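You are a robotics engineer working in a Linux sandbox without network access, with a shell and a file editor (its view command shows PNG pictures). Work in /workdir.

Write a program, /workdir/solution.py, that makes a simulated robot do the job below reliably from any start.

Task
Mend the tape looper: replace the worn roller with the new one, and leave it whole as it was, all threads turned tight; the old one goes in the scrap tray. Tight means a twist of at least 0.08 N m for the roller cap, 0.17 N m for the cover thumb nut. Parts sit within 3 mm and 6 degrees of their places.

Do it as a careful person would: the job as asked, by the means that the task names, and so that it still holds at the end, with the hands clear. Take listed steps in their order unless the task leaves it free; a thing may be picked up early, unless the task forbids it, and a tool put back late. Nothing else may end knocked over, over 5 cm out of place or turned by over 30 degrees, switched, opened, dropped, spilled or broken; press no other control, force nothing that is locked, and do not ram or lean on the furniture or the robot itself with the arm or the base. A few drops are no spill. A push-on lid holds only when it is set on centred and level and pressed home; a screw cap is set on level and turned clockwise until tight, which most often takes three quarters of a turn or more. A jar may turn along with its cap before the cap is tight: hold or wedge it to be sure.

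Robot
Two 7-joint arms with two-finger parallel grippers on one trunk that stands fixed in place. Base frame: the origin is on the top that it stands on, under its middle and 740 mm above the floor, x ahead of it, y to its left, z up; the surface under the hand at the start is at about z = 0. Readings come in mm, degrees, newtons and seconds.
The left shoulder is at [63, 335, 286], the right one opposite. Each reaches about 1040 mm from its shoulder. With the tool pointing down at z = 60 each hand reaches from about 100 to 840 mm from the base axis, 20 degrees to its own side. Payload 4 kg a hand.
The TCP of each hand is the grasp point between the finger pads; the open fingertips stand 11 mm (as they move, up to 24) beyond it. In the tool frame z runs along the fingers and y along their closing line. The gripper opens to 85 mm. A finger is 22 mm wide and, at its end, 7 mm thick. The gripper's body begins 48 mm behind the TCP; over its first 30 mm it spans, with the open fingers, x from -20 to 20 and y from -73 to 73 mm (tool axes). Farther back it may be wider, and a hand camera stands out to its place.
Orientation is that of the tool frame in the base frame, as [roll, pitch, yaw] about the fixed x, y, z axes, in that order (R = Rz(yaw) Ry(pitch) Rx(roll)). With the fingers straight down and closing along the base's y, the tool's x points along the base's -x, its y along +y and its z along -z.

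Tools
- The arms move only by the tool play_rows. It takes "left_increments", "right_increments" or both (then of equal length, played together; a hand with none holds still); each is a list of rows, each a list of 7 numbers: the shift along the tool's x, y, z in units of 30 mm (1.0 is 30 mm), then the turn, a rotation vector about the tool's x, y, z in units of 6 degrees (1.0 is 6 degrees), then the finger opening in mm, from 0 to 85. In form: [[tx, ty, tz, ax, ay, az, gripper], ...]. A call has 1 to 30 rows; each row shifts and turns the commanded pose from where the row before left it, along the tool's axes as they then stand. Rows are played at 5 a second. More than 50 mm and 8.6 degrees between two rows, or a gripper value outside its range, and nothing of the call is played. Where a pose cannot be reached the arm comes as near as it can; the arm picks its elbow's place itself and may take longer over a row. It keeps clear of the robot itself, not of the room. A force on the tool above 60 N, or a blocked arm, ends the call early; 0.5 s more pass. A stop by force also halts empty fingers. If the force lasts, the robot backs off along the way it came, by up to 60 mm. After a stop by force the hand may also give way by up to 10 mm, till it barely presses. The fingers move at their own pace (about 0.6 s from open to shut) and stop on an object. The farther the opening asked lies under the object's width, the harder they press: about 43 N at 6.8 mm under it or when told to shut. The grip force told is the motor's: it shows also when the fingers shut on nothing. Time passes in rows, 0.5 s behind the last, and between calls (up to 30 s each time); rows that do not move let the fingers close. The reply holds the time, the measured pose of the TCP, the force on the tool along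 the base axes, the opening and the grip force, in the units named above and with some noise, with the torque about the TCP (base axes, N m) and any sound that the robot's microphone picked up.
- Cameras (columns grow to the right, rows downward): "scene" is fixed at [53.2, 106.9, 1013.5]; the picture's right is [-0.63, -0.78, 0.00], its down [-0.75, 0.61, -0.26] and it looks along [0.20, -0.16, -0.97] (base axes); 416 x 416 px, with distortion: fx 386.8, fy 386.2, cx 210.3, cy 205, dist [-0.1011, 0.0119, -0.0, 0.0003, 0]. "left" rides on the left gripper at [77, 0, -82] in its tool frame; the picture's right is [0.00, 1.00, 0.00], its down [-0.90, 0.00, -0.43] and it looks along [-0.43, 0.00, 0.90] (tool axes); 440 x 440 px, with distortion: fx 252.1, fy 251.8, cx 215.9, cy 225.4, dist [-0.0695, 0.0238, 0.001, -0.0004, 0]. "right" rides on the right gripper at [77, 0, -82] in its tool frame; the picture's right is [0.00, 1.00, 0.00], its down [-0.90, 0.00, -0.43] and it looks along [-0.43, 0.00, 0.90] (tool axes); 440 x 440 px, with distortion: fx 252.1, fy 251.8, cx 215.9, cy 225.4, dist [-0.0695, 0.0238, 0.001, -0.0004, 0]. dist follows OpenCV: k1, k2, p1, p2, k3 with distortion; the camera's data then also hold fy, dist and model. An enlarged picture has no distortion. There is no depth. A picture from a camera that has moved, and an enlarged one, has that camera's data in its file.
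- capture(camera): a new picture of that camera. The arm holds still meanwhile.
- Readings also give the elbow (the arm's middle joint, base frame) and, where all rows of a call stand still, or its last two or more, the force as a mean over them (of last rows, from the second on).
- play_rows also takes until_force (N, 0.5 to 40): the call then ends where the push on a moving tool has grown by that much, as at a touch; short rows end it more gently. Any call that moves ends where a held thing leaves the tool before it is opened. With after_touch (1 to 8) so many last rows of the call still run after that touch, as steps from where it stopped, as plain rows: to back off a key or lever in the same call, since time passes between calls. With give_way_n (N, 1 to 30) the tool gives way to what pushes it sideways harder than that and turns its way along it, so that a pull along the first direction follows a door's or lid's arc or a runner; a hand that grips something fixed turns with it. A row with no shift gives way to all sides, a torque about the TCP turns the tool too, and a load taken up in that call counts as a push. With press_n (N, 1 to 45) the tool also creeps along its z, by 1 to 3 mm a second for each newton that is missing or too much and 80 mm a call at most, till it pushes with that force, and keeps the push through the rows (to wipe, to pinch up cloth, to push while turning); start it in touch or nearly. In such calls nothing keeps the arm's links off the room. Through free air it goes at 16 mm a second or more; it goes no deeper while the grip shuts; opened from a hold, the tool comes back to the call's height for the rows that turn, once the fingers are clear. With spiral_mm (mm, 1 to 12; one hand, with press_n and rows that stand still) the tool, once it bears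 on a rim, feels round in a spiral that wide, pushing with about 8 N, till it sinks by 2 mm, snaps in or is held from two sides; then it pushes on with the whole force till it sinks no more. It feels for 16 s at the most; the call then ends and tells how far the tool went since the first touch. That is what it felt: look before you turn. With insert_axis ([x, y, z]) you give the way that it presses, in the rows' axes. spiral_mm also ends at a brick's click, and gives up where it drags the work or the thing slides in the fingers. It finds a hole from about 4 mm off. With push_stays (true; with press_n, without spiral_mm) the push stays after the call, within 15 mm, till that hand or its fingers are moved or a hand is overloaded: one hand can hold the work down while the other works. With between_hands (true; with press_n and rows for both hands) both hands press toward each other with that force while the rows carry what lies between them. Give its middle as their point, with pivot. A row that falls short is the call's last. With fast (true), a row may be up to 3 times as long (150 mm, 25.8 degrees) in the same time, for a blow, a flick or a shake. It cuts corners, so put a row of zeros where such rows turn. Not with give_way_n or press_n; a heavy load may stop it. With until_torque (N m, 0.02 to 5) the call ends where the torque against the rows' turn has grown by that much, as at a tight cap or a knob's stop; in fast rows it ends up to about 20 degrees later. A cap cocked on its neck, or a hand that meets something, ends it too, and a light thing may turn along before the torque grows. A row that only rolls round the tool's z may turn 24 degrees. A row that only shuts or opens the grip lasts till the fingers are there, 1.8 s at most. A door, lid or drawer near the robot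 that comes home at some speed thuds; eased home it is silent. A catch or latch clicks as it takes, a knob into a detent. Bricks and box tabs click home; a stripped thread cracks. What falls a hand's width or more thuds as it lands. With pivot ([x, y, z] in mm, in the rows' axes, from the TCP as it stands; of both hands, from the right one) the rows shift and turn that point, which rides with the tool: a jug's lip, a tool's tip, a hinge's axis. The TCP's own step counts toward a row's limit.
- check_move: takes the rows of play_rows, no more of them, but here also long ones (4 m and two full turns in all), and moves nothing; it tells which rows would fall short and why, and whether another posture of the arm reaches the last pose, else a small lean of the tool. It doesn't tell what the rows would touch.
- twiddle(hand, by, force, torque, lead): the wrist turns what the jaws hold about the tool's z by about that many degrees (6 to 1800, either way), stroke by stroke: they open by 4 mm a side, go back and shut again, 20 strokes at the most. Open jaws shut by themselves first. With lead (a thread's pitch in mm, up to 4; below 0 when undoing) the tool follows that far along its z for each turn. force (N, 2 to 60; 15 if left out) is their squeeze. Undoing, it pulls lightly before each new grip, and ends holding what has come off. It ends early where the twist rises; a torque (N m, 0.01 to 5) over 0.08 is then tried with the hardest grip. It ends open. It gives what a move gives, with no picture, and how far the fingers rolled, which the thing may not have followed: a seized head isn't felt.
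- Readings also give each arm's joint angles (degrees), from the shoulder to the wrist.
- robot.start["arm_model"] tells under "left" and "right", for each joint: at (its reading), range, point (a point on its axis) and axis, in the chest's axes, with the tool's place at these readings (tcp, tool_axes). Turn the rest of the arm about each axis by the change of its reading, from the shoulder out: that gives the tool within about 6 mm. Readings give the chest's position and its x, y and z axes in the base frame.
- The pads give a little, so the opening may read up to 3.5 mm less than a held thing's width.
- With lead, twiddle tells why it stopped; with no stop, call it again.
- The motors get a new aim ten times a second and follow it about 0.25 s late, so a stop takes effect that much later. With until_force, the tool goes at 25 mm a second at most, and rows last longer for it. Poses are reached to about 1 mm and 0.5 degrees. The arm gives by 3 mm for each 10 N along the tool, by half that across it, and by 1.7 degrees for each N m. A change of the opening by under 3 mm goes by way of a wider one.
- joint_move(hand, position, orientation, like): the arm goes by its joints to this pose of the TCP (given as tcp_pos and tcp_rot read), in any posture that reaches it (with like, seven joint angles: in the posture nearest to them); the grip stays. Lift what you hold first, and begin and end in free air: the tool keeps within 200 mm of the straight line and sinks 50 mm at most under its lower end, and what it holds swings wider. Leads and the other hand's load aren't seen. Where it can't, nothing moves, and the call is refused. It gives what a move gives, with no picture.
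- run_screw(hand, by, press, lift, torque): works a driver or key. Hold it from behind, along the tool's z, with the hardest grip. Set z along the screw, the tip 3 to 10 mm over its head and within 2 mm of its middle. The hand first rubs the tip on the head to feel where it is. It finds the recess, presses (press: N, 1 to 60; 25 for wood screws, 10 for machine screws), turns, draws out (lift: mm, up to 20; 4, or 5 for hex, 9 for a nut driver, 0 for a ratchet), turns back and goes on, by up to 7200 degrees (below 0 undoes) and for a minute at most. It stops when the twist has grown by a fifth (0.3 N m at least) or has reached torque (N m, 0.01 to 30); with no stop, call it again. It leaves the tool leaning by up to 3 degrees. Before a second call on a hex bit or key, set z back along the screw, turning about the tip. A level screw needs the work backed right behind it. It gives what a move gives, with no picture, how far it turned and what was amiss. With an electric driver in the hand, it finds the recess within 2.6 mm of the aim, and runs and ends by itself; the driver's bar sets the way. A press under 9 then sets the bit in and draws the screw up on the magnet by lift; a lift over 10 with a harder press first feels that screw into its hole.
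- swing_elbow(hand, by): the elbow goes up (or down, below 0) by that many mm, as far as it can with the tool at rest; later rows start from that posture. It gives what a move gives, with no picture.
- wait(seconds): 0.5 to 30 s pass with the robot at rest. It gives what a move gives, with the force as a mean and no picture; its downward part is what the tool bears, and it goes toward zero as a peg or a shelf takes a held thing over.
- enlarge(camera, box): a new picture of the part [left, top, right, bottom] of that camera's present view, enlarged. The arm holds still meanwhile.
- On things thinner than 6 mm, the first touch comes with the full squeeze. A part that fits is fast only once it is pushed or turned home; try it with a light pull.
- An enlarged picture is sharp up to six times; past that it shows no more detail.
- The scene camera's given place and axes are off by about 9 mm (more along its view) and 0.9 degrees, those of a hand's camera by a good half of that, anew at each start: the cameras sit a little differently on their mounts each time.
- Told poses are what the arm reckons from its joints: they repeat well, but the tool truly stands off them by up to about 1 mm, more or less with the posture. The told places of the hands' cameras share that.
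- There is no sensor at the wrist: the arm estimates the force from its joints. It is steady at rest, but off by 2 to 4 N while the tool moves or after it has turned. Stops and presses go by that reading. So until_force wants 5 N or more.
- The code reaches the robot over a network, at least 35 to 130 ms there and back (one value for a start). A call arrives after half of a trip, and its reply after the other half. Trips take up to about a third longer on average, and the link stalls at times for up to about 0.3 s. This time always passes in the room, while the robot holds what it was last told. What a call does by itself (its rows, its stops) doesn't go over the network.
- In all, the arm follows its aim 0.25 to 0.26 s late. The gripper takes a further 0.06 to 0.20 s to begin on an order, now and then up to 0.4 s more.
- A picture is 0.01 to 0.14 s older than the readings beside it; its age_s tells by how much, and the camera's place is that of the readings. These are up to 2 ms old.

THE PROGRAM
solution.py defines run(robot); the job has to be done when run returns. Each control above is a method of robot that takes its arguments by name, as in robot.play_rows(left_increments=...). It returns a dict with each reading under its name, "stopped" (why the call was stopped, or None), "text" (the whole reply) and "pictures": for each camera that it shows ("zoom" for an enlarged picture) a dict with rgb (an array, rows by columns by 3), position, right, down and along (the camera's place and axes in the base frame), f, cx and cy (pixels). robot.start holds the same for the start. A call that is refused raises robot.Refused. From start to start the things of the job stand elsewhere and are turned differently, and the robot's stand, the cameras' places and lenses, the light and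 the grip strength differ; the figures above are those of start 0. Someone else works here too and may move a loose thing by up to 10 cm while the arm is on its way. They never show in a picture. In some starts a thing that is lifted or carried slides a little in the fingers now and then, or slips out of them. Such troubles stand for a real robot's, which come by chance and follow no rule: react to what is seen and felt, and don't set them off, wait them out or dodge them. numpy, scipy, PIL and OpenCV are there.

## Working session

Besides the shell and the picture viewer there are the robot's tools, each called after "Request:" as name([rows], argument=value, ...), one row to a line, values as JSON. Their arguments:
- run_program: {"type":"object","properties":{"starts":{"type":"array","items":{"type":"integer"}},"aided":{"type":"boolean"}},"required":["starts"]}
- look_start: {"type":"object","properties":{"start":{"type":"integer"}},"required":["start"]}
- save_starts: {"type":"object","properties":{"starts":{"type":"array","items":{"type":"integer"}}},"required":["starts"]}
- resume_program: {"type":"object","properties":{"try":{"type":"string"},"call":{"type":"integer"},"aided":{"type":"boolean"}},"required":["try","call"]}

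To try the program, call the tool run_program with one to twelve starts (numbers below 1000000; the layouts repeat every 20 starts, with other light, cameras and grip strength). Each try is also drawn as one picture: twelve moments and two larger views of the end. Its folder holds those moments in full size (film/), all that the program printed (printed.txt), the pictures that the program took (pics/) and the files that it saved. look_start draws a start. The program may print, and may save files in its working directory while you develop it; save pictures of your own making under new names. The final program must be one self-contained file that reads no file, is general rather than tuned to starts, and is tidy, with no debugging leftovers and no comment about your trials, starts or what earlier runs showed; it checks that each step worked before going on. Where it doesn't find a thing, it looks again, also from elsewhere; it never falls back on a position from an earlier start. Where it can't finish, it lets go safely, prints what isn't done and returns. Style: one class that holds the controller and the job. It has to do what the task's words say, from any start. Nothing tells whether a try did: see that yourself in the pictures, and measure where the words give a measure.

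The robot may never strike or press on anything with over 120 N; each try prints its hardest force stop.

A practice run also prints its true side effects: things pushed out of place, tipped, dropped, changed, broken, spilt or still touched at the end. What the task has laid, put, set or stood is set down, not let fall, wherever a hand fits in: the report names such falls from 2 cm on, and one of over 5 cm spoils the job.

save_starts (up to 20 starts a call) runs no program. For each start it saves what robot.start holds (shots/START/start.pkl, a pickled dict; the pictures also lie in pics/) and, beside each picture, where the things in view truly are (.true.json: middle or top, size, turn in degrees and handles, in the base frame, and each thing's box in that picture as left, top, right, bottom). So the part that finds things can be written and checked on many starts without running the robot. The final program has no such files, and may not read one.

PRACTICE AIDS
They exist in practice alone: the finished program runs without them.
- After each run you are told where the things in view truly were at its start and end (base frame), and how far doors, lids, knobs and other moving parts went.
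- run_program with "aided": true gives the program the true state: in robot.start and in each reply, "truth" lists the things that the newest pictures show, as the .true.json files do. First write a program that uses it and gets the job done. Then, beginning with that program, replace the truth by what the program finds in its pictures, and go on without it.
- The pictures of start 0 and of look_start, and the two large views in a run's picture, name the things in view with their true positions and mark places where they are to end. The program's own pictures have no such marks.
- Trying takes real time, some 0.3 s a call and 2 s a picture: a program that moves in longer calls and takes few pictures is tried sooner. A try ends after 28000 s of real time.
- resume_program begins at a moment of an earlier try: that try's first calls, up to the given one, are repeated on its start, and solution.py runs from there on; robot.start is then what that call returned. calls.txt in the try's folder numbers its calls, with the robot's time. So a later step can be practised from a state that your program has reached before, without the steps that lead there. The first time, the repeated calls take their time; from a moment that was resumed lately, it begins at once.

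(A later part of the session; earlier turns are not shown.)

```bash
cd /workdir; wc -l dev/*.py; sed -n 1,420p dev/main.py
```

```text
    96 dev/base.py
    43 dev/drop.py
    10 dev/ed.py
    28 dev/exp1.py
    31 dev/exp2.py
    11 dev/joints.py
  1231 dev/main.py
  1068 dev/main_v1.py
  1097 dev/main_v2.py
    18 dev/mkset.py
    11 dev/mont.py
    44 dev/t.py
     9 dev/t_cover.py
    26 dev/t_exam.py
    15 dev/t_park.py
    12 dev/t_scene.py
    14 dev/t_scene2.py
     9 dev/t_spots.py
    51 dev/vis.py
    61 dev/wrap.py
  3885 total
"""Replace the worn pinch roller of the tape looper.

The right hand does the work while the left one waits aside. Things are found by fitting
wire models of their edges to the pictures. Lengths are in mm and angles in degrees.
A pose is [x, y, z, tilt about x, tilt about y, yaw] in the base frame; a hand with no
tilt points straight down, closes along its y and has its camera toward its -x.
"""
from itertools import product
from types import SimpleNamespace

import cv2
import numpy as np
from scipy import ndimage
from scipy.optimize import least_squares
from scipy.spatial.transform import Rotation

# The robot.
TOOL_AXES = np.diag([-1.0, 1.0, -1.0, 1.0])
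SHOULDER = np.array([63.0, -335.0, 286.0])
UPPER_ARM, FOREARM, WRIST = 420.0, 310.0, (0.0, 0.0, 310.0)
TIP_LENGTH, TIP_HALF_WIDTH = 24.0, 11.0
WORK_POSTURE = [-30, 15, 0, 85, 0, 85, 40]
RIGHT_REST = np.array([400.0, -560.0, 390.0, 0.0, 0.0, -150.0])
LEFT_REST = np.array([230.0, 630.0, 400.0, 0.0, 0.0, 150.0])
TRAVEL_Z, OVERVIEW_Z = 168.0, 300.0
STROKE = 230.0
SWING = (56.0, -34.0)

# The work. The looper's own frame has its origin on the table, midway between the studs.
MAT_Z, DECK_Z, TRAY_FLOOR_Z, TRAY_RIM_Z = 9.0, 58.0, 13.0, 31.0
STUD_Y, STUD_TOP_Z = 78.3, 113.0
PIN_TOP = (-4.7, -18.9, 89.5)
BODY_X, BODY_Y = 40.0, 6.7
PITCH = 1.0
CAP_TORQUE, NUT_TORQUE = 0.22, 0.32

# Wire models: (kind of edge, number of samples, centre, sizes...). The "near" and "far"
# arcs of a circle and the "sides" of a cylinder are those seen from the camera.
NUT = [("ring", 48, (0, 0, 8), 12.52), ("ring", 20, (0, 0, 8), 3.3), ("near", 18, (0, 0, -3), 12.5)]
NUT_UPTURNED = [("ring", 20, (0, 0, 7.2), 3.3), ("ring", 16, (0, 0, 8), 7), ("ring", 48, (0, 0, 3), 12.5),
                ("near", 18, (0, 0, -8), 12.5)]
CAP = [("near", 22, (0, 0, 6.5), 11.75), ("far", 30, (0, 0, 6), 12.4), ("near", 26, (0, 0, -6.4), 12.6),
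       ("sides", 10, (0, 0, 5.5), 12.6, 11.5)]
CAP_UPTURNED = [("ring", 20, (0, 0, 6), 3.3), ("ring", 48, (0, 0, 6.4), 12.5), ("near", 18, (0, 0, -6), 12.45)]
ROLLER = [("ring", 48, (0, 0, 7.7), 16), ("ring", 28, (0, 0, 7.7), 6), ("near", 8, (0, 0, 7.7), 3.3),
          ("near", 16, (0, 0, -7.5), 16)]
COVER = [("box", 100, (0, 0, 2), 32, 95.4), ("box", 36, (0, 0, 19.3), 7.8, 29.6),
         ("ring", 20, (0, STUD_Y, 2), 3.6), ("ring", 20, (0, -STUD_Y, 2), 3.6)]
STUD = [("ring", 30, (0, 0, 0), 2), ("sides", 24, (0, 0, -2), 3, 9), ("far", 10, (0, 0, -1.7), 3)]
PIN = [("ring", 30, (0, 0, 0), 2), ("sides", 30, (0, 0, -2), 3, 20), ("ring", 36, (0, 0, -23), 8.75),
       ("near", 8, (0, 0, -22.5), 3)]
GUIDES = [(BODY_X + x, BODY_Y + y) for x in (8, 75) for y in (-105, 105)]
DECK = [("box", 100, (BODY_X, BODY_Y, DECK_Z), 92.3, 122)] + [("ring", 10, (x, y, 78), 7.5) for x, y in GUIDES]
WHOLE = DECK + [("box", 60, (0, 0, 102), 32, 95.4), ("box", 30, (0, 0, 119), 8, 30),
                ("ring", 16, (0, STUD_Y, 118), 12.5), ("ring", 16, (0, -STUD_Y, 118), 12.5)]

# What stands up from the looper, as (x, y, half length, half width, top).
LOOPER_BLOCKS = [(BODY_X, BODY_Y, 95, 125, DECK_Z), (*PIN_TOP[:2], 9, 9, 67), (-5, 12, 8, 24, 63),
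                 (BODY_X + 12, BODY_Y, 12, 113, 82), (BODY_X + 75, BODY_Y, 8, 113, 82),
                 (BODY_X + 42, BODY_Y + 106, 40, 7, 82), (BODY_X + 42, BODY_Y - 106, 40, 7, 82),
                 (0, STUD_Y, 6, 6, STUD_TOP_Z), (0, -STUD_Y, 6, 6, STUD_TOP_Z)]

CELL = 3.0
TABLE = np.stack(np.meshgrid(np.arange(30, 680, CELL), np.arange(-660, 660, CELL), indexing="ij"), -1)
FAIR_MATCH, SURE_MATCH, GOOD_MATCH = 0.42, 0.55, 0.62


class LooperRepair:
    """The arm's controller, its vision and the steps of the repair.

    A step that meets a setback raises RuntimeError and is then tried anew from what is seen.
    """

    def __init__(self, robot):
        self.robot = robot
        self.state = robot.start
        self.aim = self.hand()
        self.opening = 85.0
        self.held = None
        self.lenses = robot.start["pictures"]
        self.corrections = {"right": np.zeros(6), "scene": np.zeros(6)}
        self.mount = np.linalg.inv(self.frame(self.aim)) @ self.camera_frame(self.lenses["right"])
        self.looper = self.tray = self.mat = self.mat_size = self.bare_mat = None
        self.nuts = [self.make_part(f"{side} thumb nut", NUT, (0, y, STUD_TOP_Z), STUD, seat=110.0, half=8.0,
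                                    width=25.0, hold=19.5, upturned=NUT_UPTURNED, turns=6.3, torque=NUT_TORQUE,
                                    warmth=(0.2, 9.0))
                     for side, y in (("right", -STUD_Y), ("left", STUD_Y))]
        self.cap = self.make_part("roller cap", CAP, PIN_TOP, STUD, seat=89.5, half=6.5, width=25.0, hold=20.0,
                                  upturned=CAP_UPTURNED, turns=2.95, torque=CAP_TORQUE, warmth=(-1.0, 0.5))
        self.worn, self.new = [self.make_part(name, ROLLER, PIN_TOP, PIN, seat=74.6, half=7.6, width=32.0,
                                              hold=19.0, warmth=warmth)
                               for name, warmth in (("worn roller", (0.55, 9.0)), ("new roller", (-1.0, 0.55)))]
        self.cover = self.make_part("cover", COVER, (0, 0, STUD_TOP_Z), STUD, seat=100.0, half=2.0, width=16.0,
                                    hold=29.5)
        self.parts = [*self.nuts, self.cap, self.worn, self.new, self.cover]

    @staticmethod
    def make_part(name, shape, post, post_shape, upturned=None, turns=0.0, torque=0.0, warmth=(-1.0, 9.0), **sizes):
        """A part's record.

        post is the top of what it slides onto, in the looper's frame; seat is the height of its
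        middle when fitted; half is half its height; hold is how far its middle is held beyond
        the TCP; warmth bounds log(red / blue) of its face; wound is how far it is screwed on.
        """
        return SimpleNamespace(name=name, shape=shape, post=np.array(post, float), post_shape=post_shape,
                               upturned=upturned, turns=turns, torque=torque, warmth=warmth, wound=360.0 * turns,
                               pose=None, in_hand=None, dropped=False, **sizes)

    # ------------------------------------------------------------------ geometry

    @staticmethod
    def pose(xy, z, yaw=0.0, lean=0.0):
        """A pose that leans about its own y axis."""
        turn = np.radians(yaw)
        return np.array([xy[0], xy[1], z, -lean * np.sin(turn), lean * np.cos(turn), yaw])

    @staticmethod
    def frame(pose):
        matrix = np.eye(4)
        matrix[:3, :3] = (Rotation.from_rotvec([pose[3], pose[4], 0], degrees=True)
                          * Rotation.from_rotvec([0, 0, pose[5]], degrees=True)).as_matrix()
        matrix[:3, 3] = pose[:3]
        return matrix

    def pose_of(self, frame, near_yaw=0.0):
        x, y, z = frame[:3, 2]
        tilt = np.array([-y, x]) * np.degrees(np.arctan2(np.hypot(x, y), z)) / max(np.hypot(x, y), 1e-12)
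        spin = self.frame([0, 0, 0, *tilt, 0]).T @ frame
        yaw = np.degrees(np.arctan2(spin[1, 0], spin[0, 0]))
        return np.array([*frame[:3, 3], *tilt, near_yaw + self.wrap(yaw - near_yaw)])

    @staticmethod
    def wrap(angle, period=360.0):
        return (angle + period / 2) % period - period / 2

    @staticmethod
    def raised(pose, by):
        return pose + [0, 0, by, 0, 0, 0]

    @staticmethod
    def tilt(pose):
        return float(np.hypot(pose[3], pose[4]))

    def compose(self, pose, local, near_yaw=0.0):
        return self.pose_of(self.frame(pose) @ self.frame(local), near_yaw)

    @staticmethod
    def apart(a, b):
        return float(np.hypot(a[0] - b[0], a[1] - b[1]))

    def to_base(self, pose, points):
        frame = self.frame(pose)
        return np.asarray(points) @ frame[:3, :3].T + frame[:3, 3]

    def to_plan(self, pose, points):
        """The x and y of points as seen from a pose, leaving its tilt aside."""
        return (np.asarray(points)[..., :2] - pose[:2]) @ self.frame([0, 0, 0, 0, 0, pose[5]])[:2, :2]

    # ------------------------------------------------------------------ arm

    def hand(self, side="right", near_yaw=-100.0):
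        """The measured pose of a hand."""
        frame = np.eye(4)
        frame[:3, :3] = Rotation.from_euler("xyz", self.state[f"{side}_tcp_rot"], degrees=True).as_matrix()
        frame[:3, 3] = self.state[f"{side}_tcp_pos"]
        return self.pose_of(frame @ TOOL_AXES, near_yaw)

    @staticmethod
    def easy_yaw(xy):
        """The yaw at which the wrist, above xy, is in the middle of its range."""
        return float(np.clip(np.degrees(np.arctan2(xy[1] - SHOULDER[1], xy[0] - SHOULDER[0])) - 150, -150, -60))

    def rows(self, poses):
        """The rows that lead through the given poses."""
        tools = [self.frame(pose) @ TOOL_AXES for pose in poses]
        steps = [np.linalg.inv(a) @ b for a, b in zip(tools, tools[1:])]
        return [np.r_[step[:3, 3] / 30, Rotation.from_matrix(step[:3, :3]).as_rotvec(degrees=True) / 6,
                      self.opening].round(6).tolist() for step in steps]

    def play(self, rows, **options):
        """Play rows on the right arm and tell why it stopped, if it did."""
        for first in range(0, len(rows), 30):
            self.state = self.robot.play_rows(right_increments=rows[first:first + 30], **options)
            self.check_hold()
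            if "out of reach" in self.state["text"]:
                self.aim = self.hand()
                raise RuntimeError("the arm fell short of its aim")
            if self.state["stopped"]:
                break
        return self.state["stopped"]

    def check_hold(self):
        part = self.held
        if part and (self.state["right_opening"] < part.width - 6 or "left the tool" in self.state["text"]):
            self.aim, self.held, last = self.hand(), None, self.held_pose(part)
            on_post = self.apart(last, self.seat(part)) < 4
            height = part.seat + PITCH * part.turns if on_post else self.ground(last, part) + part.half
            part.pose, part.dropped = self.pose(last, height, last[5]), True
            raise RuntimeError(f"the {part.name} left the fingers")

    def move(self, goal, step=40.0, pause=0, until_force=None):
        """Go straight to a pose. With until_force, tell whether a touch ended the move."""
        start, goal = self.aim, np.array(goal, float)
        span = goal - start
        poses, turn_step = [start], 8.4
        if abs(span[5]) > 20 and np.linalg.norm(span[:3]) < 4 and self.tilt(span) < 4:
            poses, turn_step = [start, np.r_[goal[:2], start[2], goal[3:5], start[5]]], 23.5
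        rest = goal - poses[-1]
        count = max(np.linalg.norm(rest[:3]) / step, (abs(rest[5]) + self.tilt(rest)) / turn_step, 1)
        poses += list(np.linspace(poses[-1], goal, int(np.ceil(count)) + 1)[1:]) + [goal] * pause
        self.aim = goal
        stopped = self.play(self.rows(poses), **({"until_force": until_force} if until_force else {}))
        if stopped and not until_force:
            self.aim = self.hand()
            raise RuntimeError(f"the arm was stopped ({stopped})")
        if stopped:
            self.aim = start + span * ((self.hand() - start)[:3] @ span[:3]) / max(span[:3] @ span[:3], 1e-6)
        return bool(stopped)

    def settle(self, goal, step=20.0):
        """Reach a pose as closely as the arm's steps of 1 mm and 0.5 degrees allow."""
        grain = np.array([1, 1, 1, 0.5, 0.5, 0.5])
        self.move(goal, step, pause=1)
        for _ in range(2):
            error = self.hand(near_yaw=goal[5]) - goal
            off = np.abs(error) > [0.58, 0.58, 0.8, 0.45, 0.45, 0.35]
            if not off.any():
                break
            self.aim = self.aim + off * np.round(error / grain) * grain
            self.move(goal, step, pause=1)

    def route(self, goal):
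        """The corners of a way to a pose that passes over everything on the mat and keeps within reach."""
        ways = [[self.raised(pose, max(0.0, height - pose[2])) for pose in (self.aim, goal)]
                for height in (TRAVEL_Z, 215, 260, 305)]
        return [*next((way for way in ways if all(map(self.in_reach, np.linspace(*way, 9)))), ways[0]), goal]

    def glide(self, goal):
        """Move through free air, in stages where the hand's tilt changes much, keeping the elbow up."""
        for stage in np.linspace(self.aim, goal, 2 + int(self.tilt(goal - self.aim) / 25))[1:]:
            self.move(stage, 25.0 if self.held else 40.0, pause=1)
            sag = self.highest_elbow(stage)[2] - self.state["right_elbow"][2]
            at_ease = stage[2] > 130 and abs(stage[5] - self.easy_yaw(stage)) < 50
            if sag > 60 and (at_ease or self.tilt(stage) > 10):
                self.state = self.robot.swing_elbow(hand="right", by=float(sag) - 10)

    def travel(self, goal):
        if self.apart(self.aim, goal) > 30 and (self.twisted() or not self.can_travel(goal)):
            self.retreat()
        for corner in self.route(goal):
            if np.abs(corner - self.aim).max() > 0.01:
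                self.glide(corner)

    def twisted(self):
        """Whether the arm has wound itself up toward the ends of its joints."""
        joints = np.array(self.state["right_joint angles"])
        return np.abs(joints[[0, 2, 4]]).max() > 135 or (joints[1] < 0 and abs(joints[2]) > 60)

    def retreat(self, side="right"):
        """Raise a hand and take its arm, by the joints, to its resting place and usual posture."""
        low, rest = self.hand(side), RIGHT_REST if side == "right" else LEFT_REST
        rising = np.linspace(low, self.raised(low, rest[2] - low[2]), 2 + int(abs(rest[2] - low[2]) / 30))
        self.state = self.robot.play_rows(**{f"{side}_increments": self.rows(rising)})
        angles = Rotation.from_matrix((self.frame(rest) @ TOOL_AXES)[:3, :3]).as_euler("xyz", degrees=True)
        self.state = self.robot.joint_move(hand=side, position=rest[:3].tolist(), orientation=angles.tolist(),
                                           **({"like": WORK_POSTURE} if side == "right" else {}))
        self.aim = self.hand()

    def highest_elbow(self, hand):
        """Where the elbow is when it stands as high as a hand pose allows."""
        wrist = self.to_base(hand, WRIST) - SHOULDER
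        span = np.linalg.norm(wrist)
        rise = (np.arcsin(wrist[2] / span)
                + np.arccos(min(1.0, (UPPER_ARM ** 2 + span ** 2 - FOREARM ** 2) / (2 * UPPER_ARM * span))))
        return SHOULDER + UPPER_ARM * np.r_[np.cos(rise) * wrist[:2] / np.hypot(*wrist[:2]), np.sin(rise)]

    def in_reach(self, hand):
        """Whether the arm can take a hand pose with its elbow up and its wrist over the table, not bent back."""
        wrist, elbow, axis = self.to_base(hand, WRIST), self.highest_elbow(hand), self.frame(hand)[:3, 2]
        across = np.cross([0, 0, 1], wrist - SHOULDER) / self.apart(wrist, SHOULDER)
        bend = axis @ np.cross(wrist - elbow, across) / FOREARM + 0.6 * abs(axis @ across)
        return (270 < np.linalg.norm(wrist - SHOULDER) < 715 and bend > 0.1
                and wrist[0] > min(130, hand[0] - 5) and wrist[1] > -620)

    def can_travel(self, goal, *onward):
        start, end, goal = self.route(goal)
        poses = [self.aim, *np.linspace(start, end, 12), *np.linspace(end, goal, 5)[1:], *onward]
        return "fall short" not in self.robot.check_move(right_increments=self.rows(poses))["text"]

    def lower(self, touch_z, step=1.5, force=6.0):
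        """Sink until something bears the hand, which is expected at touch_z; tell whether it did."""
        goal = self.raised(self.aim, touch_z - 6 - self.aim[2])
        for _ in range(4):
            before = self.aim[2]
            if not self.move(goal, step, until_force=force):
                return False
            if self.aim[2] < touch_z + 1.5 or before - self.aim[2] < 0.8:
                break
        return True

    def fingers(self, opening):
        self.opening = float(opening)
        self.play(self.rows([self.aim, self.aim]))

    def release(self, part, room=10.0):
        self.held = None
        self.fingers(part.width + room)

    def grip(self, part, squeeze=None):
        """Close on a part, by squeeze mm under its width or else as hard as the fingers can."""
        self.fingers(part.width - squeeze if squeeze else 0.0)
        if abs(self.state["right_opening"] - part.width) > 3.0 or self.state["right_grip_force"] < 2.0:
            self.release(part)
            raise RuntimeError(f"the fingers did not close on the {part.name}")

    # ------------------------------------------------------------------ cameras

    @staticmethod
    def camera_frame(picture):
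        frame = np.eye(4)
        frame[:3] = np.column_stack([picture[key] for key in ("right", "down", "along", "position")])
        return frame

    def view(self, picture, correction, told=None):
        """A picture together with its camera's corrected place."""
        frame = (self.camera_frame(picture) if told is None else told) @ self.frame(correction)
        return SimpleNamespace(picture=picture, eye=frame[:3, 3], axes=frame[:3, :3], fields={})

    def look(self, camera="right", at=None, radius=0.0):
        """Take a picture, enlarged to the given radius around a point if there is one."""
        correction, lens = self.corrections[camera], self.lenses[camera]
        if at is None:
            return self.view(self.robot.capture(camera=camera)["pictures"][camera], correction)
        whole = self.view(lens, correction, self.frame(self.hand()) @ self.mount if camera == "right" else None)
        size = lens["rgb"].shape[0]
        half = int(np.clip(radius * self.scale(whole, at), size / 12 + 1, size / 2 - 1))
        u, v = np.clip(self.project(whole, at[:3]), half, size - 1 - half).astype(int).tolist()
        reply = self.robot.enlarge(camera=camera, box=[u - half, v - half, u + half, v + half])
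        return self.view(reply["pictures"]["zoom"], correction)

    @staticmethod
    def scale(view, point):
        """Pixels per mm at a point."""
        return view.picture["f"] / max((point[:3] - view.eye) @ view.axes[:, 2], 30.0)

    @staticmethod
    def project(view, points):
        lens = view.picture
        local = (points - view.eye) @ view.axes
        depth = np.maximum(local[..., 2], 1.0)
        x, y = np.clip(local[..., 0] / depth, -1.5, 1.5), np.clip(local[..., 1] / depth, -1.5, 1.5)
        if lens.get("dist") is not None:
            k1, k2, p1, p2, k3 = lens["dist"]
            r2 = x * x + y * y
            gain = 1 + r2 * (k1 + r2 * (k2 + r2 * k3))
            x, y = (x * gain + 2 * p1 * x * y + p2 * (r2 + 2 * x * x),
                    y * gain + p1 * (r2 + 2 * y * y) + 2 * p2 * x * y)
        return np.stack([lens["cx"] + lens["f"] * x, lens["cy"] + lens.get("fy", lens["f"]) * y], -1)

    def colours(self, view, points):
        """The picture's colours at a grid of points; NaN outside it."""
        pixels = self.project(view, points).astype(np.float32)
        return cv2.remap(view.picture["rgb"].astype(np.float32), pixels, None, cv2.INTER_LINEAR,
                         borderValue=(np.nan,) * 3)

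    def plan(self, view, heights, grid=TABLE):
        """The picture redrawn from straight above, in log colours."""
        return np.log(self.colours(view, np.dstack([grid, np.broadcast_to(heights, grid.shape[:2])])) + 8)

    # ------------------------------------------------------------------ model fitting

    def outline(self, view, shape, pose):
        """Points and tangents, in the model's own frame, of the edges that a view shows."""
        eye = (view.eye - pose[:3]) @ self.frame(pose)[:3, :3]
        points, tangents = [], []
        for kind, count, centre, *size in shape:
            lines = []
            toward = np.arctan2(eye[1] - centre[1], eye[0] - centre[0])
            spread = np.arccos(min(0.9, size[0] / max(self.apart(eye, centre), 1e-6)))
            if kind == "box":
                corners = np.array([[1, 1, 0], [-1, 1, 0], [-1, -1, 0], [1, -1, 0]]) * [*size, 0]
                lines = [(a, b - a, count * (0.1 + 0.15 * np.linalg.norm(b - a) / sum(size)))
                         for a, b in zip(corners, np.roll(corners, 1, 0))]
            elif kind == "sides":
                lines = [(size[0] * np.array([np.cos(a), np.sin(a), 0]), np.array([0, 0, -size[1]]), count / 2)
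                         for a in (toward - spread, toward + spread)]
            else:
                ends = {"ring": (0, 2 * np.pi), "near": (-spread, spread), "far": (spread, 2 * np.pi - spread)}
                angles = toward + np.linspace(*ends[kind], 2 * count + 1)[1::2]
                points.append(centre + size[0] * np.c_[np.cos(angles), np.sin(angles), 0 * angles])
                tangents.append(np.c_[-np.sin(angles), np.cos(angles), 0 * angles])
            for first, along, samples in lines:
                points.append(centre + first + np.linspace(0.07, 0.93, int(samples))[:, None] * along)
                tangents.append(np.tile(along / np.linalg.norm(along), (int(samples), 1)))
        return np.vstack(points), np.vstack(tangents)

    def draw(self, view, shape, pose):
        """A model's edge points, their pixels and the normals of the edges there."""
        points, tangents = self.outline(view, shape, pose)
        pixels = self.project(view, self.to_base(pose, points))
        along = self.project(view, self.to_base(pose, points + 0.1 * tangents)) - pixels
        return points, pixels, along[:, ::-1] * [1, -1] / (np.linalg.norm(along, axis=1, keepdims=True) + 1e-9)

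    @staticmethod
    def smoothed(view, blur):
        return cv2.GaussianBlur(np.sqrt(view.picture["rgb"].astype(np.float32)), (0, 0), blur)

    def match(self, view, shape, pose, shifts=np.zeros((1, 3)), blur=1.2):
        """For each shift of a model, how well the picture's edges run along its own (-1 to 1).

        Each direction counts about alike, so that one straight edge makes no match.
        """
        if blur not in view.fields:
            image = self.smoothed(view, blur)
            slope = cv2.Sobel(image, -1, 1, 0) + 1j * cv2.Sobel(image, -1, 0, 1)
            power = (np.abs(slope) ** 2).sum(2)
            around = cv2.GaussianBlur(power, (0, 0), 3 * blur)
            view.fields[blur] = np.pad((slope ** 2).sum(2) / (power + 0.2 * around + 2 * np.median(power) + 1e-4), 1)
        field = view.fields[blur]
        points, _, normals = self.draw(view, shape, pose)
```

```bash
cd /workdir; sed -n 420,860p dev/main.py
```

```text
        points, _, normals = self.draw(view, shape, pose)
        pixels = self.project(view, self.to_base(pose, points) + shifts[:, None])
        index = np.clip(pixels + 1.5, 0, len(field) - 1).astype(int)
        weights = 1 / (6 + ((normals @ normals.T) ** 8).sum(1))
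        return np.average((field[index[..., 1], index[..., 0]] * (normals @ [1, -1j]) ** 2).real, 1, weights)

    def edges(self, view, shape, pose, reach):
        """Pair a model's points with the picture's edges that lie within reach pixels of them."""
        points, pixels, normals = self.draw(view, shape, pose)
        offsets = np.arange(-reach - 1, reach + 1.01, 0.25)
        probes = (pixels[:, None] + offsets[:, None] * normals[:, None]).astype(np.float32)
        image = self.smoothed(view, 1.0)
        profiles = cv2.remap(image, probes, None, cv2.INTER_LINEAR, borderMode=cv2.BORDER_REPLICATE)
        steep = np.linalg.norm(ndimage.gaussian_filter1d(profiles, 2, axis=1, order=1, mode="nearest"), axis=2)
        peaks = steep * (steep >= ndimage.maximum_filter1d(steep, 5, axis=1)) * (np.abs(offsets) < reach - 0.3)
        best = (np.sqrt(peaks) * np.exp(-0.7 * (offsets / reach) ** 2)).argmax(1)
        strength = peaks[np.arange(len(best)), best]
        inside = ((pixels > reach) & (pixels < len(image) - 1 - reach)).all(1)
        weights = inside * strength ** 2 / (strength ** 2 + 0.025 ** 2)
        return points, pixels + offsets[best, None] * normals, normals * weights[:, None]

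    def misfit(self, view, pose, edges):
        points, pixels, normals = edges
        return ((self.project(view, self.to_base(pose, points)) - pixels) * normals).sum(1)

    def refine(self, views, shape, pose, slack, reaches=(6, 4, 3)):
        """Fit a model to the edges near it; slack is how far each number of the pose may stray."""
        start = pose
        for reach in reaches:
            pairs = [(view, self.edges(view, shape, pose, reach)) for view in views]

            def errors(trial):
                off = np.concatenate([self.misfit(view, trial, edges) for view, edges in pairs])
                return np.r_[0.7 * np.sign(off) * np.sqrt(np.log1p((off / 0.7) ** 2)), (trial - start) / slack]

            pose = least_squares(errors, pose, method="lm", max_nfev=80).x
        return pose

    def find(self, view, shape, guesses, span, step, slack):
        """Search within span of each guessed pose; give the best fit and its match."""
        line = np.arange(-span, span + step / 2, step)
        shifts = np.array([(x, y, 0) for x in line for y in line])
        blur = round(max(1.2, 0.6 * step * self.scale(view, guesses[0])), 1)
        leads = []
        for guess in guesses:
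            scores = self.match(view, shape, guess, shifts, blur)
            tops = scores == ndimage.maximum_filter(scores.reshape(len(line), -1), 3).ravel()
            leads += [(scores[i], guess + np.r_[shifts[i], 0, 0, 0]) for i in np.argsort(-scores * tops)[:2]]
        leads.sort(key=lambda lead: -lead[0])
        fits = [self.refine([view], shape, pose, slack, (2 + 1.5 * blur, 2.5 + 0.5 * blur, 2.5))
                for _, pose in leads[:3]]
        scores = [self.match(view, shape, pose)[0] for pose in fits]
        return fits[int(np.argmax(scores))], max(scores)

    @staticmethod
    def variants(pose, heights=(0,), yaws=(0,)):
        return [pose + [0, 0, z, 0, 0, yaw] for z in heights for yaw in yaws]

    # ------------------------------------------------------------------ the bench

    def blue(self, view):
        """Where a view shows the bare mat."""
        plan = self.plan(view, MAT_Z)
        blueness = cv2.blur(np.nan_to_num(plan[..., 2] - plan[..., 0], nan=-1.0), (3, 3))
        return blueness > np.percentile(blueness, 90) - 0.17

    def find_mat(self, view):
        labels, _ = ndimage.label(ndimage.binary_opening(self.blue(view), iterations=2))
        if not labels.any():
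            raise RuntimeError("the mat was not found")
        self.bare_mat = labels == 1 + np.bincount(labels.ravel())[1:].argmax()
        self.mat, self.mat_size = self.rectangle(TABLE[self.bare_mat])

    def rectangle(self, points):
        """The pose and half sizes of the smallest rectangle around some points."""
        centre, _, angle = cv2.minAreaRect(points.astype(np.float32))
        pose = self.pose(centre, 0.0, self.wrap(angle, 90.0))
        return pose, np.abs(self.to_plan(pose, points)).max(0)

    def find_tray(self, view):
        """Look for the red, square tray and tell whether the view shows the whole of it."""
        grid = cv2.resize(TABLE, None, fx=2, fy=2)
        plan = np.nan_to_num(self.plan(view, TRAY_RIM_Z - 2, grid))
        red = (plan[..., 0] - plan[..., 1] > 0.45) & (plan @ [1, -2, 1] > 0.2)
        labels, _ = ndimage.label(ndimage.binary_opening(ndimage.binary_closing(red, iterations=2)))
        areas = np.bincount(labels.ravel())[1:] * (CELL / 2) ** 2
        for label in np.argsort(-areas)[:np.count_nonzero(areas > 2500)]:
            pose, size = self.rectangle(grid[labels == label + 1])
            if np.abs(size - 51).max() < 7:
                self.tray = pose
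                return True
        return False

    def find_looper(self, view, shape):
        """Find the looper as the widest thing on the mat."""
        on_mat = (np.abs(self.to_plan(self.mat, TABLE)) < self.mat_size).all(-1)
        depth = ndimage.distance_transform_edt(on_mat & ~self.blue(view))
        middle = TABLE[depth >= 0.9 * depth.max()].mean(0)
        guesses = [self.pose(self.to_base(self.pose(middle, 0, yaw), [-BODY_X, -BODY_Y, 0]), 0, yaw)
                   for yaw in range(-180, 180, 4)]
        self.looper, score = self.find(view, shape, guesses, 60, 4, [20, 20, 5, 0.01, 0.01, 5])
        if score < 0.3:
            raise RuntimeError("the looper was not found")

    def track_looper(self, shape, span):
        """Find the looper from where the hand is and tell whether it was there."""
        yaws = np.arange(-3, 4) * 2 if span < 60 else np.arange(-10, 11) * 3
        pose, score = self.find(self.look(), shape, self.variants(self.looper, yaws=yaws), span, 2.5,
                                [20, 20, 5, 0.01, 0.01, 5])
        if score > 0.3:
            self.move_looper(self.pose(pose, 0.0, pose[5]))
        return score > 0.3

    def move_looper(self, pose):
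        """Note a new place for the looper and for the parts on its posts."""
        motion = self.frame(pose) @ np.linalg.inv(self.frame(self.looper))
        for part in filter(self.on_post, self.parts):
            part.pose = self.pose_of(motion @ self.frame(part.pose), part.pose[5])
        self.looper = pose

    def blocks(self, without=None):
        """Upright blocks (pose, half sizes, top) around all that stands on the table."""
        blocks = [(self.pose(self.to_base(self.looper, [x, y, 0]), 0, self.looper[5]), (a, b), top)
                  for x, y, a, b, top in LOOPER_BLOCKS]
        if self.tray is not None:
            blocks += [(self.pose(self.to_base(self.tray, [x, y, 0]), 0, self.tray[5]), (50 - abs(x), 50 - abs(y)),
                        TRAY_RIM_Z) for x, y in ((47, 0), (-47, 0), (0, 47), (0, -47))]
        for part in self.parts:
            if part.pose is None or part is without or part is self.held:
                continue
            if part is self.cover:
                blocks += [(part.pose, (32, 96), part.pose[2] + 2), (part.pose, (8, 30), part.pose[2] + 20)]
            else:
                blocks.append((part.pose, (0.45 * part.width,) * 2, part.pose[2] + part.half))
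        return blocks

    def ground(self, points, without=None):
        """The height of the flat surface under some points: table, mat, tray, deck or cover."""
        body = self.pose(self.to_base(self.looper, [BODY_X, BODY_Y, 0]), 0, self.looper[5])
        floors = [(self.mat, self.mat_size, MAT_Z), (body, (95, 125), DECK_Z)]
        if self.tray is not None:
            floors.append((self.tray, (48, 48), TRAY_FLOOR_Z))
        if self.cover.pose is not None and self.cover is not without and self.cover is not self.held:
            floors.append((self.cover.pose, (32, 96), self.cover.pose[2] + 2))
        return np.max([top * (np.abs(self.to_plan(pose, points)) < size).all(-1) for pose, size, top in floors], 0)

    def clearance(self, hand, opening, blocks):
        """The least distance between the hand and the blocks; none if it is down on the mat or table."""
        half = opening / 2
        solids = [((-11, 11), (side * half, side * (half + thick)), heights) for side in (-1, 1)
                  for thick, heights in ((7, (-TIP_LENGTH, -14)), (14, (-14, 10)), (26, (10, 48)))]
        solids += [((-20, 20), (-68, 68), (48, 78)), ((-45, 45), (-50, 50), (78, 90)),
                   ((-102, -45), (-28, 28), (58, 70))]
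        points = [list(product(*(np.linspace(a, b, 2 + int(abs(b - a) / 9)) for a, b in solid))) for solid in solids]
        wrist = list(product((-55, 0, 55), (-55, -20, 20, 55), range(120, 400, 20)))
        points = self.to_base(hand, np.vstack([*points, wrist]))
        if (points[:, 2] < 0.5 + MAT_Z * (np.abs(self.to_plan(self.mat, points)) < self.mat_size).all(1)).any():
            return 0.0
        gaps = [np.c_[np.abs(self.to_plan(pose, points)) - size, points[:, 2] - top] for pose, size, top in blocks]
        return min(np.linalg.norm(np.maximum(gap, 0), axis=1).min() for gap in gaps)

    def best_stance(self, offers, part, least_room=2.0):
        """Choose the hand pose with the least strain and the most room that the arm can take, if any.

        Each offer is a cost, a hand pose and any poses that the hand must pass through from there.
        """
        behind_mat = self.pose(self.to_base(self.mat, [self.mat_size[0] + 150, 0, 0]), 0, self.mat[5])
        blocks = self.blocks(part) + [(behind_mat, (140, 300), 60), (behind_mat, (115, 300), 265)]
        rated = []
        for cost, *hands in sorted(offers, key=lambda offer: offer[0]):
            twist = abs(hands[0][5] - self.easy_yaw(hands[0]))
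            if len(rated) < 60 and twist <= 125 and all(map(self.in_reach, hands)):
                room = min(self.clearance(hand, part.width + 10, blocks) for hand in hands)
                if room >= least_room:
                    rated.append((cost + twist / 30 - 2 * min(room, 14), hands))
        rated.sort(key=lambda entry: entry[0])
        return next((hands[0] for _, hands in rated[:6] + rated[6::5] if self.can_travel(*hands)), None)

    # ------------------------------------------------------------------ finding parts

    def seat(self, part):
        """The pose that a part has when it is fitted."""
        return self.pose(self.to_base(self.looper, part.post), part.seat, self.looper[5])

    def on_post(self, part):
        return part.pose is not None and self.apart(part.pose, self.seat(part)) < 4

    def calibrate(self):
        """Find the hand camera's true place on the hand from views of both nuts from several sides."""
        sights = []

        def solve():
            def errors(x):
                places, strays = x[6:10].reshape(2, 2), x[10:].reshape(-1, 3)
                off = [self.misfit(self.view(picture, x[:6]),
                                   self.pose(places[nut], self.nuts[nut].seat) + np.r_[strays[stand], 0, 0, 0], edges)
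                       for stand, nut, picture, edges in sights]
                return np.r_[0.4 * np.concatenate(off), x[:3] / 6, x[3:6] / 0.6, x[10:] / 0.3]

            start = np.r_[self.corrections["right"], self.nuts[0].pose[:2], self.nuts[1].pose[:2],
                          np.zeros(3 * (sights[-1][0] + 1))]
            x = least_squares(errors, least_squares(errors, start, max_nfev=8).x, loss="soft_l1", max_nfev=8).x
            self.corrections["right"] = x[:6]
            self.place_looper(x[6:8], x[8:10])
            return np.abs(x[10:]).max()

        stands = [((0, 1), 235, -90), ((0, 1), 235, 90), ((1,), 168, 90), ((1,), 168, -90),
                  ((0,), 168, 70), ((0,), 168, -110)]
        for stand, (seen, height, turn) in enumerate(stands):
            above = np.mean([self.seat(self.nuts[nut]) for nut in seen], 0)
            self.travel(self.pose(above, height, self.easy_yaw(above) + turn))
            if len(seen) == 2 and not self.track_looper(WHOLE, 55):
                raise RuntimeError("the hand camera does not show the looper")
            for nut in seen:
                guess = self.seat(self.nuts[nut])
                view = self.look(at=guess, radius=28)
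                self.nuts[nut].pose, score = self.find(view, NUT, self.variants(guess, (-6, 0, 6)), 9, 0.6,
                                                       [5, 5, 5, 0.3, 0.3, 0.01])
                if score < FAIR_MATCH:
                    raise RuntimeError("a thumb nut was not made out")
                sights.append((stand, nut, view.picture, self.edges(view, NUT, self.nuts[nut].pose, 2.0)))
            if stand == 1:
                solve()
        if solve() > 1.5:
            raise RuntimeError("the views of the thumb nuts do not agree")

    def place_looper(self, right_stud, left_stud):
        dx, dy = left_stud[:2] - right_stud[:2]
        self.looper = self.pose((right_stud[:2] + left_stud[:2]) / 2, 0.0, np.degrees(np.arctan2(-dx, dy)))

    def sight_post(self, post, shape, turn=0.0):
        """Measure the top of a stud or of the pin from above, and move the looper's place with it."""
        for attempt in range(4):
            if attempt == 2:
                self.travel(self.pose(self.looper, OVERVIEW_Z, self.easy_yaw(self.looper)))
                self.track_looper(DECK, 120)
            guess = self.pose(self.to_base(self.looper, post), post[2])
            self.travel(self.pose(guess, post[2] + 79, self.easy_yaw(guess) + self.wrap(turn - 70 * attempt, 240)))
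            pose, score = self.find(self.look(at=self.raised(guess, -8), radius=22), shape, [guess], 5, 0.25,
                                    [3, 3, 0.05, 0.01, 0.01, 0.01])
            if score > FAIR_MATCH:
                self.looper[:2] += (pose - guess)[:2]
                return pose
        raise RuntimeError("a post of the looper was not made out")

    def may_be(self, view, part, pose):
        """Whether what is seen at a pose has the part's colour and is none of the other parts."""
        angles = np.linspace(0, 2 * np.pi, 24)
        face = np.c_[np.cos(angles), np.sin(angles), 0 * angles] * 0.35 * part.width + [0, 0, part.half / 2]
        red, _, blue = np.median(np.nan_to_num(self.colours(view, self.to_base(pose, face)[None])[0]), 0) + 8
        others = [other.pose for other in self.parts if other is not part and other.pose is not None]
        return (part.warmth[0] < np.log(red / blue) < part.warmth[1]
                and all(np.linalg.norm((other - pose)[:3]) > 9 for other in others))

    def examine(self, part, guess, span, camera="right"):
        """Look closely for a part near a guessed pose, however it lies; give its pose and its match."""
        if part is self.cover:
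            return self.make_out_cover(self.look(camera), guess, span)
        view = self.look(camera, guess, part.width / 2 + 9 + span)
        level = self.pose(guess, guess[2] - self.height(part, guess) + part.half)
        shapes = [shape for shape in (part.shape, part.upturned) if shape]
        fits = [self.make_out(view, part, shape, [level], span, [5, 5, 1, 0.3, 0.3, 0.01]) for shape in shapes]
        if all(score < GOOD_MATCH for _, score in fits):
            for shape, leans in product(shapes, ((0, 14, 28, 42), (90,))):
                lies = [self.pose(level, level[2] + 5, yaw, lean) for lean in leans for yaw in range(0, 360, 15)]
                facing = [lie for lie in lies if (view.eye - lie[:3]) @ self.frame(lie)[:3, 2] > -20]
                fits.append(self.make_out(view, part, shape, facing, span, [5, 5, 4, 8, 8, 0.01]))
        pose, score = max(fits, key=lambda fit: fit[1])
        afloat = self.afloat(part, pose)
        if afloat < 4.5:
            pose = pose - np.r_[(view.eye - pose[:3]) * afloat / (view.eye[2] - pose[2]), 0, 0, 0]
        return pose, score

    def height(self, part, pose):
        """How far the middle of a round part is above its lowest point."""
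        tilt = np.radians(self.tilt(pose))
        return part.half * abs(np.cos(tilt)) + part.width / 2 * np.sin(tilt)

    def afloat(self, part, pose):
        """How far a round part at a pose would be above the surface under it."""
        rim = pose[:2] + part.width / 2 * np.array([(1, 0), (-1, 0), (0, 1), (0, -1)]) * (5 < self.tilt(pose) < 175)
        return pose[2] - self.height(part, pose) - self.ground(rim, part).min()

    def make_out(self, view, part, shape, guesses, span, slack):
        """Fit a round part that shows its top or its underside, and rate how believable the fit is."""
        flanks = [("sides", 16, (0, 0, 3 if shape is NUT_UPTURNED else part.half - 0.5), part.width / 2, 11)]
        pose, _ = self.find(view, shape + flanks * (len(guesses) > 1), guesses, span, max(0.7, span / 18), slack)
        score = self.match(view, shape + flanks * (self.tilt(pose) > 10), pose)[0]
        if self.tilt(pose) > 50:
            score = min(score, self.match(view, flanks, pose)[0] + 0.1)
        elif len(guesses) > 1:
            score -= 0.07
        if shape is part.upturned:
            score += 0.2 * (self.match(view, shape[:1], pose)[0] - 0.3)
            pose = self.compose(pose, self.pose((0, 0), 0, 0, 179.9))
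        doubt = np.linalg.norm(view.eye - pose[:3]) / 120
        score -= 0.04 * np.clip(-self.afloat(part, pose) - doubt, 0, 5)
        score -= 0.04 * np.clip(self.afloat(part, pose) - doubt, 0, 3) * (shape is part.upturned)
        return pose, score * self.may_be(view, part, pose)

    def make_out_cover(self, view, guess, span):
        """Fit the cover as guessed or, failing that, at any height and slope along the line of sight."""
        best = self.find(view, COVER, self.variants(guess, yaws=(-4, -2, 0, 2, 4)), span, 1.2, [9, 9, 1, 0.5, 0.5, 5])
        if best[1] < GOOD_MATCH:
            places = [view.eye + (guess[:3] - view.eye) * (view.eye[2] - z) / (view.eye[2] - guess[2])
                      for z in range(11, 120, 15)]
            lies = [self.compose(self.pose(place, place[2], guess[5] + yaw), [0, 0, 0, pitch, roll, 0])
                    for place, yaw, pitch, roll in product(places, range(-12, 13, 4), range(-36, 37, 12), (-30, 0, 30))]
            best = max(best, self.find(view, COVER, lies, 21, 3.5, [20, 20, 20, 15, 15, 8]), key=lambda fit: fit[1])
        return best

    def spots(self, part, camera):
        """Poses at which a camera shows something that may be the part, the likeliest first."""
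        view = self.look(camera)
        if part is self.cover:
            levels = [z + part.half - part.pose[2] for z in (MAT_Z, DECK_Z, 105)]
            guesses = self.variants(self.pose(part.pose, part.pose[2], part.pose[5]), levels, range(-88, 90, 4))
            return [self.find(view, COVER, guesses, 132, 4, [20, 20, 6, 6, 6, 5])[0]]
        places = np.dstack([TABLE, self.ground(TABLE) + part.half])
        plan = ndimage.convolve(self.plan(view, places[..., 2] + 4), np.full((3, 3, 1), 1 / 9))
        around = np.exp(2j * np.pi * np.arange(12) / 12) * (part.width / 2 + 11) / CELL
        contrasts = [np.linalg.norm(plan - np.roll(plan, (round(z.real), round(z.imag)), (0, 1)), axis=2)
                     for z in around]
        contrast = np.sort(np.nan_to_num(contrasts), axis=0)[2]
        free = (contrast > 0) & (self.to_plan(self.mat, TABLE)[..., 0] < self.mat_size[0] + 20) & (TABLE[..., 0] > 60)
        if camera == "right":
            fingertips = self.project(view, self.to_base(self.aim, [-TIP_HALF_WIDTH, 0, -TIP_LENGTH]))
            free &= self.project(view, places)[..., 1] < fingertips[1] - 12
        for pose, size, _ in self.blocks(part):
            if 0 < min(size) < 25:
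                free &= (np.abs(self.to_plan(pose, TABLE)) > size).any(-1)
        rim = [("ring", 24, (0, 0, part.half - 1), part.width / 2)]
        merit = np.zeros(free.shape)
        merit[free] = np.minimum(contrast[free], 0.4) + self.match(view, rim, self.mat, places[free] - self.mat[:3])
        if part.pose is not None:
            merit -= np.linalg.norm(TABLE - part.pose[:2], axis=2) / 2000
        cells = np.argwhere((merit == ndimage.maximum_filter(merit, 11)) & (merit > 0.5))
        cells = sorted(map(tuple, cells), key=lambda cell: -merit[cell])[:4]
        return [self.pose(places[cell], places[cell][2]) for cell in cells]

    def leads(self, part):
        """Poses at which a part may be: its last, then those seen near there, from above and along the mat."""
        stations = [None] + [self.to_base(self.mat, [0, y, 0]) for y in (-200, 0, 200, -380)]
        if part.pose is not None:
            stations.insert(0, part.pose)
            if not part.dropped:
                yield part.pose
        for station in stations:
            camera = "scene" if station is None else "right"
            if station is None:
                self.retreat()
            else:
                self.travel(self.overview(station))
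            with_looper = station is part.pose and self.on_post(part) and self.track_looper(DECK, 120)
            fits = []
            for guess in ([part.pose] if with_looper else []) + self.spots(part, camera):
                if all(score < GOOD_MATCH for _, score in fits):
                    fits.append(self.examine(part, guess, 12, camera))
            yield from [pose for pose, score in sorted(fits, key=lambda fit: -fit[1]) if score > FAIR_MATCH]

    def overview(self, xy):
        """A high pose, as nearly above xy as the arm easily reaches."""
        way = np.array([np.clip(xy[0], 220, self.mat[0] + 90), xy[1]]) - SHOULDER[:2]
        above = SHOULDER[:2] + way * np.clip(np.linalg.norm(way), 350, 600) / np.linalg.norm(way)
        return self.pose(above, OVERVIEW_Z, self.easy_yaw(above))

    def held_pose(self, part):
        return self.pose_of(self.frame(self.hand()) @ part.in_hand, part.pose[5])

    def take_hold(self, part):
        self.held = part
        part.in_hand = np.linalg.inv(self.frame(self.hand())) @ self.frame(part.pose)
        part.in_hand[1, 3] = 0.0

    @staticmethod
    def slant(part):
        """The angle about the fingers' closing line by which a held part is off the hand's axis."""
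        return float(np.degrees(np.arctan2(part.in_hand[0, 2], part.in_hand[2, 2])))

    def sight_held(self, part):
        """Measure how the held part sits between the fingers."""
        expected, hand = self.held_pose(part), self.hand()
        view = self.look() if part is self.cover else self.look(at=expected, radius=part.width / 2 + 14)
        spin = 3 if part is self.cover else 0.01
        pose, score = self.find(view, part.shape, [expected], 2, 0.5, [1, 1, 0.3, 0.7, 0.7, spin])
        slid = [self.pose_of(self.frame(self.pose(expected, expected[2] + z, hand[5], lean) * [1, 1, 1, 1, 1, 0])
                             @ self.frame(expected * [0, 0, 0, 1, 1, 1]), expected[5])
                for z in (-9, -6, -3, 0, 3) for lean in (-20, -12, -5, 0, 5, 12, 20)]
        loose, loose_score = self.find(view, part.shape, slid, 7, 0.7, [4, 4, 4, 6, 6, spin])
        if loose_score > score + 0.04:
            pose, score = loose, loose_score
        if score < 0.3:
            raise RuntimeError(f"the {part.name} was not made out between the fingers")
        if part is self.cover:
            ends = [self.look(at=self.to_base(pose, [0, y, 2]), radius=42) for y in (-STUD_Y, STUD_Y)]
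            pose = self.refine(ends, COVER, pose, [1, 1, 1, 1, 0.5, 1])
        part.in_hand = np.linalg.inv(self.frame(hand)) @ self.frame(pose)

    def sits_well(self, part):
        x, _, z = part.in_hand[:3, 3]
        return abs(self.slant(part)) < 6 and abs(x) < 5 and -2.5 < -z - part.hold < 5

    # ------------------------------------------------------------------ handling parts

    def grasp_pose(self, part, pose):
        """A hand pose for gripping a part at a pose, leaning where reach or room call for it, or None."""
        slope, depth = self.wrap(self.tilt(pose), 90.0), TIP_LENGTH - part.hold
        lie = self.pose(pose, pose[2], np.degrees(np.arctan2(-pose[3], pose[4])), slope * (abs(slope) > 5))
        spins = range(0, 360, 15)
        if part is self.cover:
            lie, spins = pose if self.tilt(pose) > 3 else self.pose(pose, pose[2], pose[5]), (90, 270)
        elif 45 <= self.tilt(pose) < 135:
            spins, depth = (0, 180), depth + 3
        offers = []
        for spin, lean, shift in product(spins, (0, -12, 12, -20, 20, -28, 28, -38, 38, 50), (0, -4, 4)):
            turn = np.radians(lean)
            tip = (shift - 7 * np.sin(2 * turn), TIP_HALF_WIDTH * abs(np.sin(turn)) - depth)
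            hand = self.hand_at(lie + [0, 0, 0, 0, 0, spin], tip, lean)
            dip, end_for_end = abs(self.frame(hand)[2, 1]), part is self.cover and spin == 90
            offers.append((0.6 * abs(lean) + 0.5 * self.tilt(hand) + 5 * abs(shift) + 60 * (dip + end_for_end), hand))
        return self.best_stance(offers, part)

    def hand_at(self, pose, tip, lean):
        """The hand pose that leans in a pose's frame, with the fingertips at the x and z given as tip."""
        x, z = tip + TIP_LENGTH * np.array([np.sin(np.radians(lean)), np.cos(np.radians(lean))])
        return self.compose(pose, self.pose((x, 0), z, 0, lean), self.easy_yaw(pose))

    def approach(self, part):
        """Hover over a part that has just been seen from there; give the pose for gripping it."""
        self.fingers(part.width + 16)
        for guess in self.leads(part):
            for _ in range(4):
                hand = self.grasp_pose(part, guess)
                if hand is None:
                    break
                self.travel(self.raised(hand, 70 if part is self.cover else 42))
                pose, score = self.examine(part, guess, 12)
                if score < (FAIR_MATCH if part is self.cover else SURE_MATCH):
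                    break
                off, guess = pose - guess, pose
                if np.linalg.norm(off[:3]) < 5 and self.frame(pose)[:3, 2] @ self.frame(pose - off)[:3, 2] > 0.996:
```

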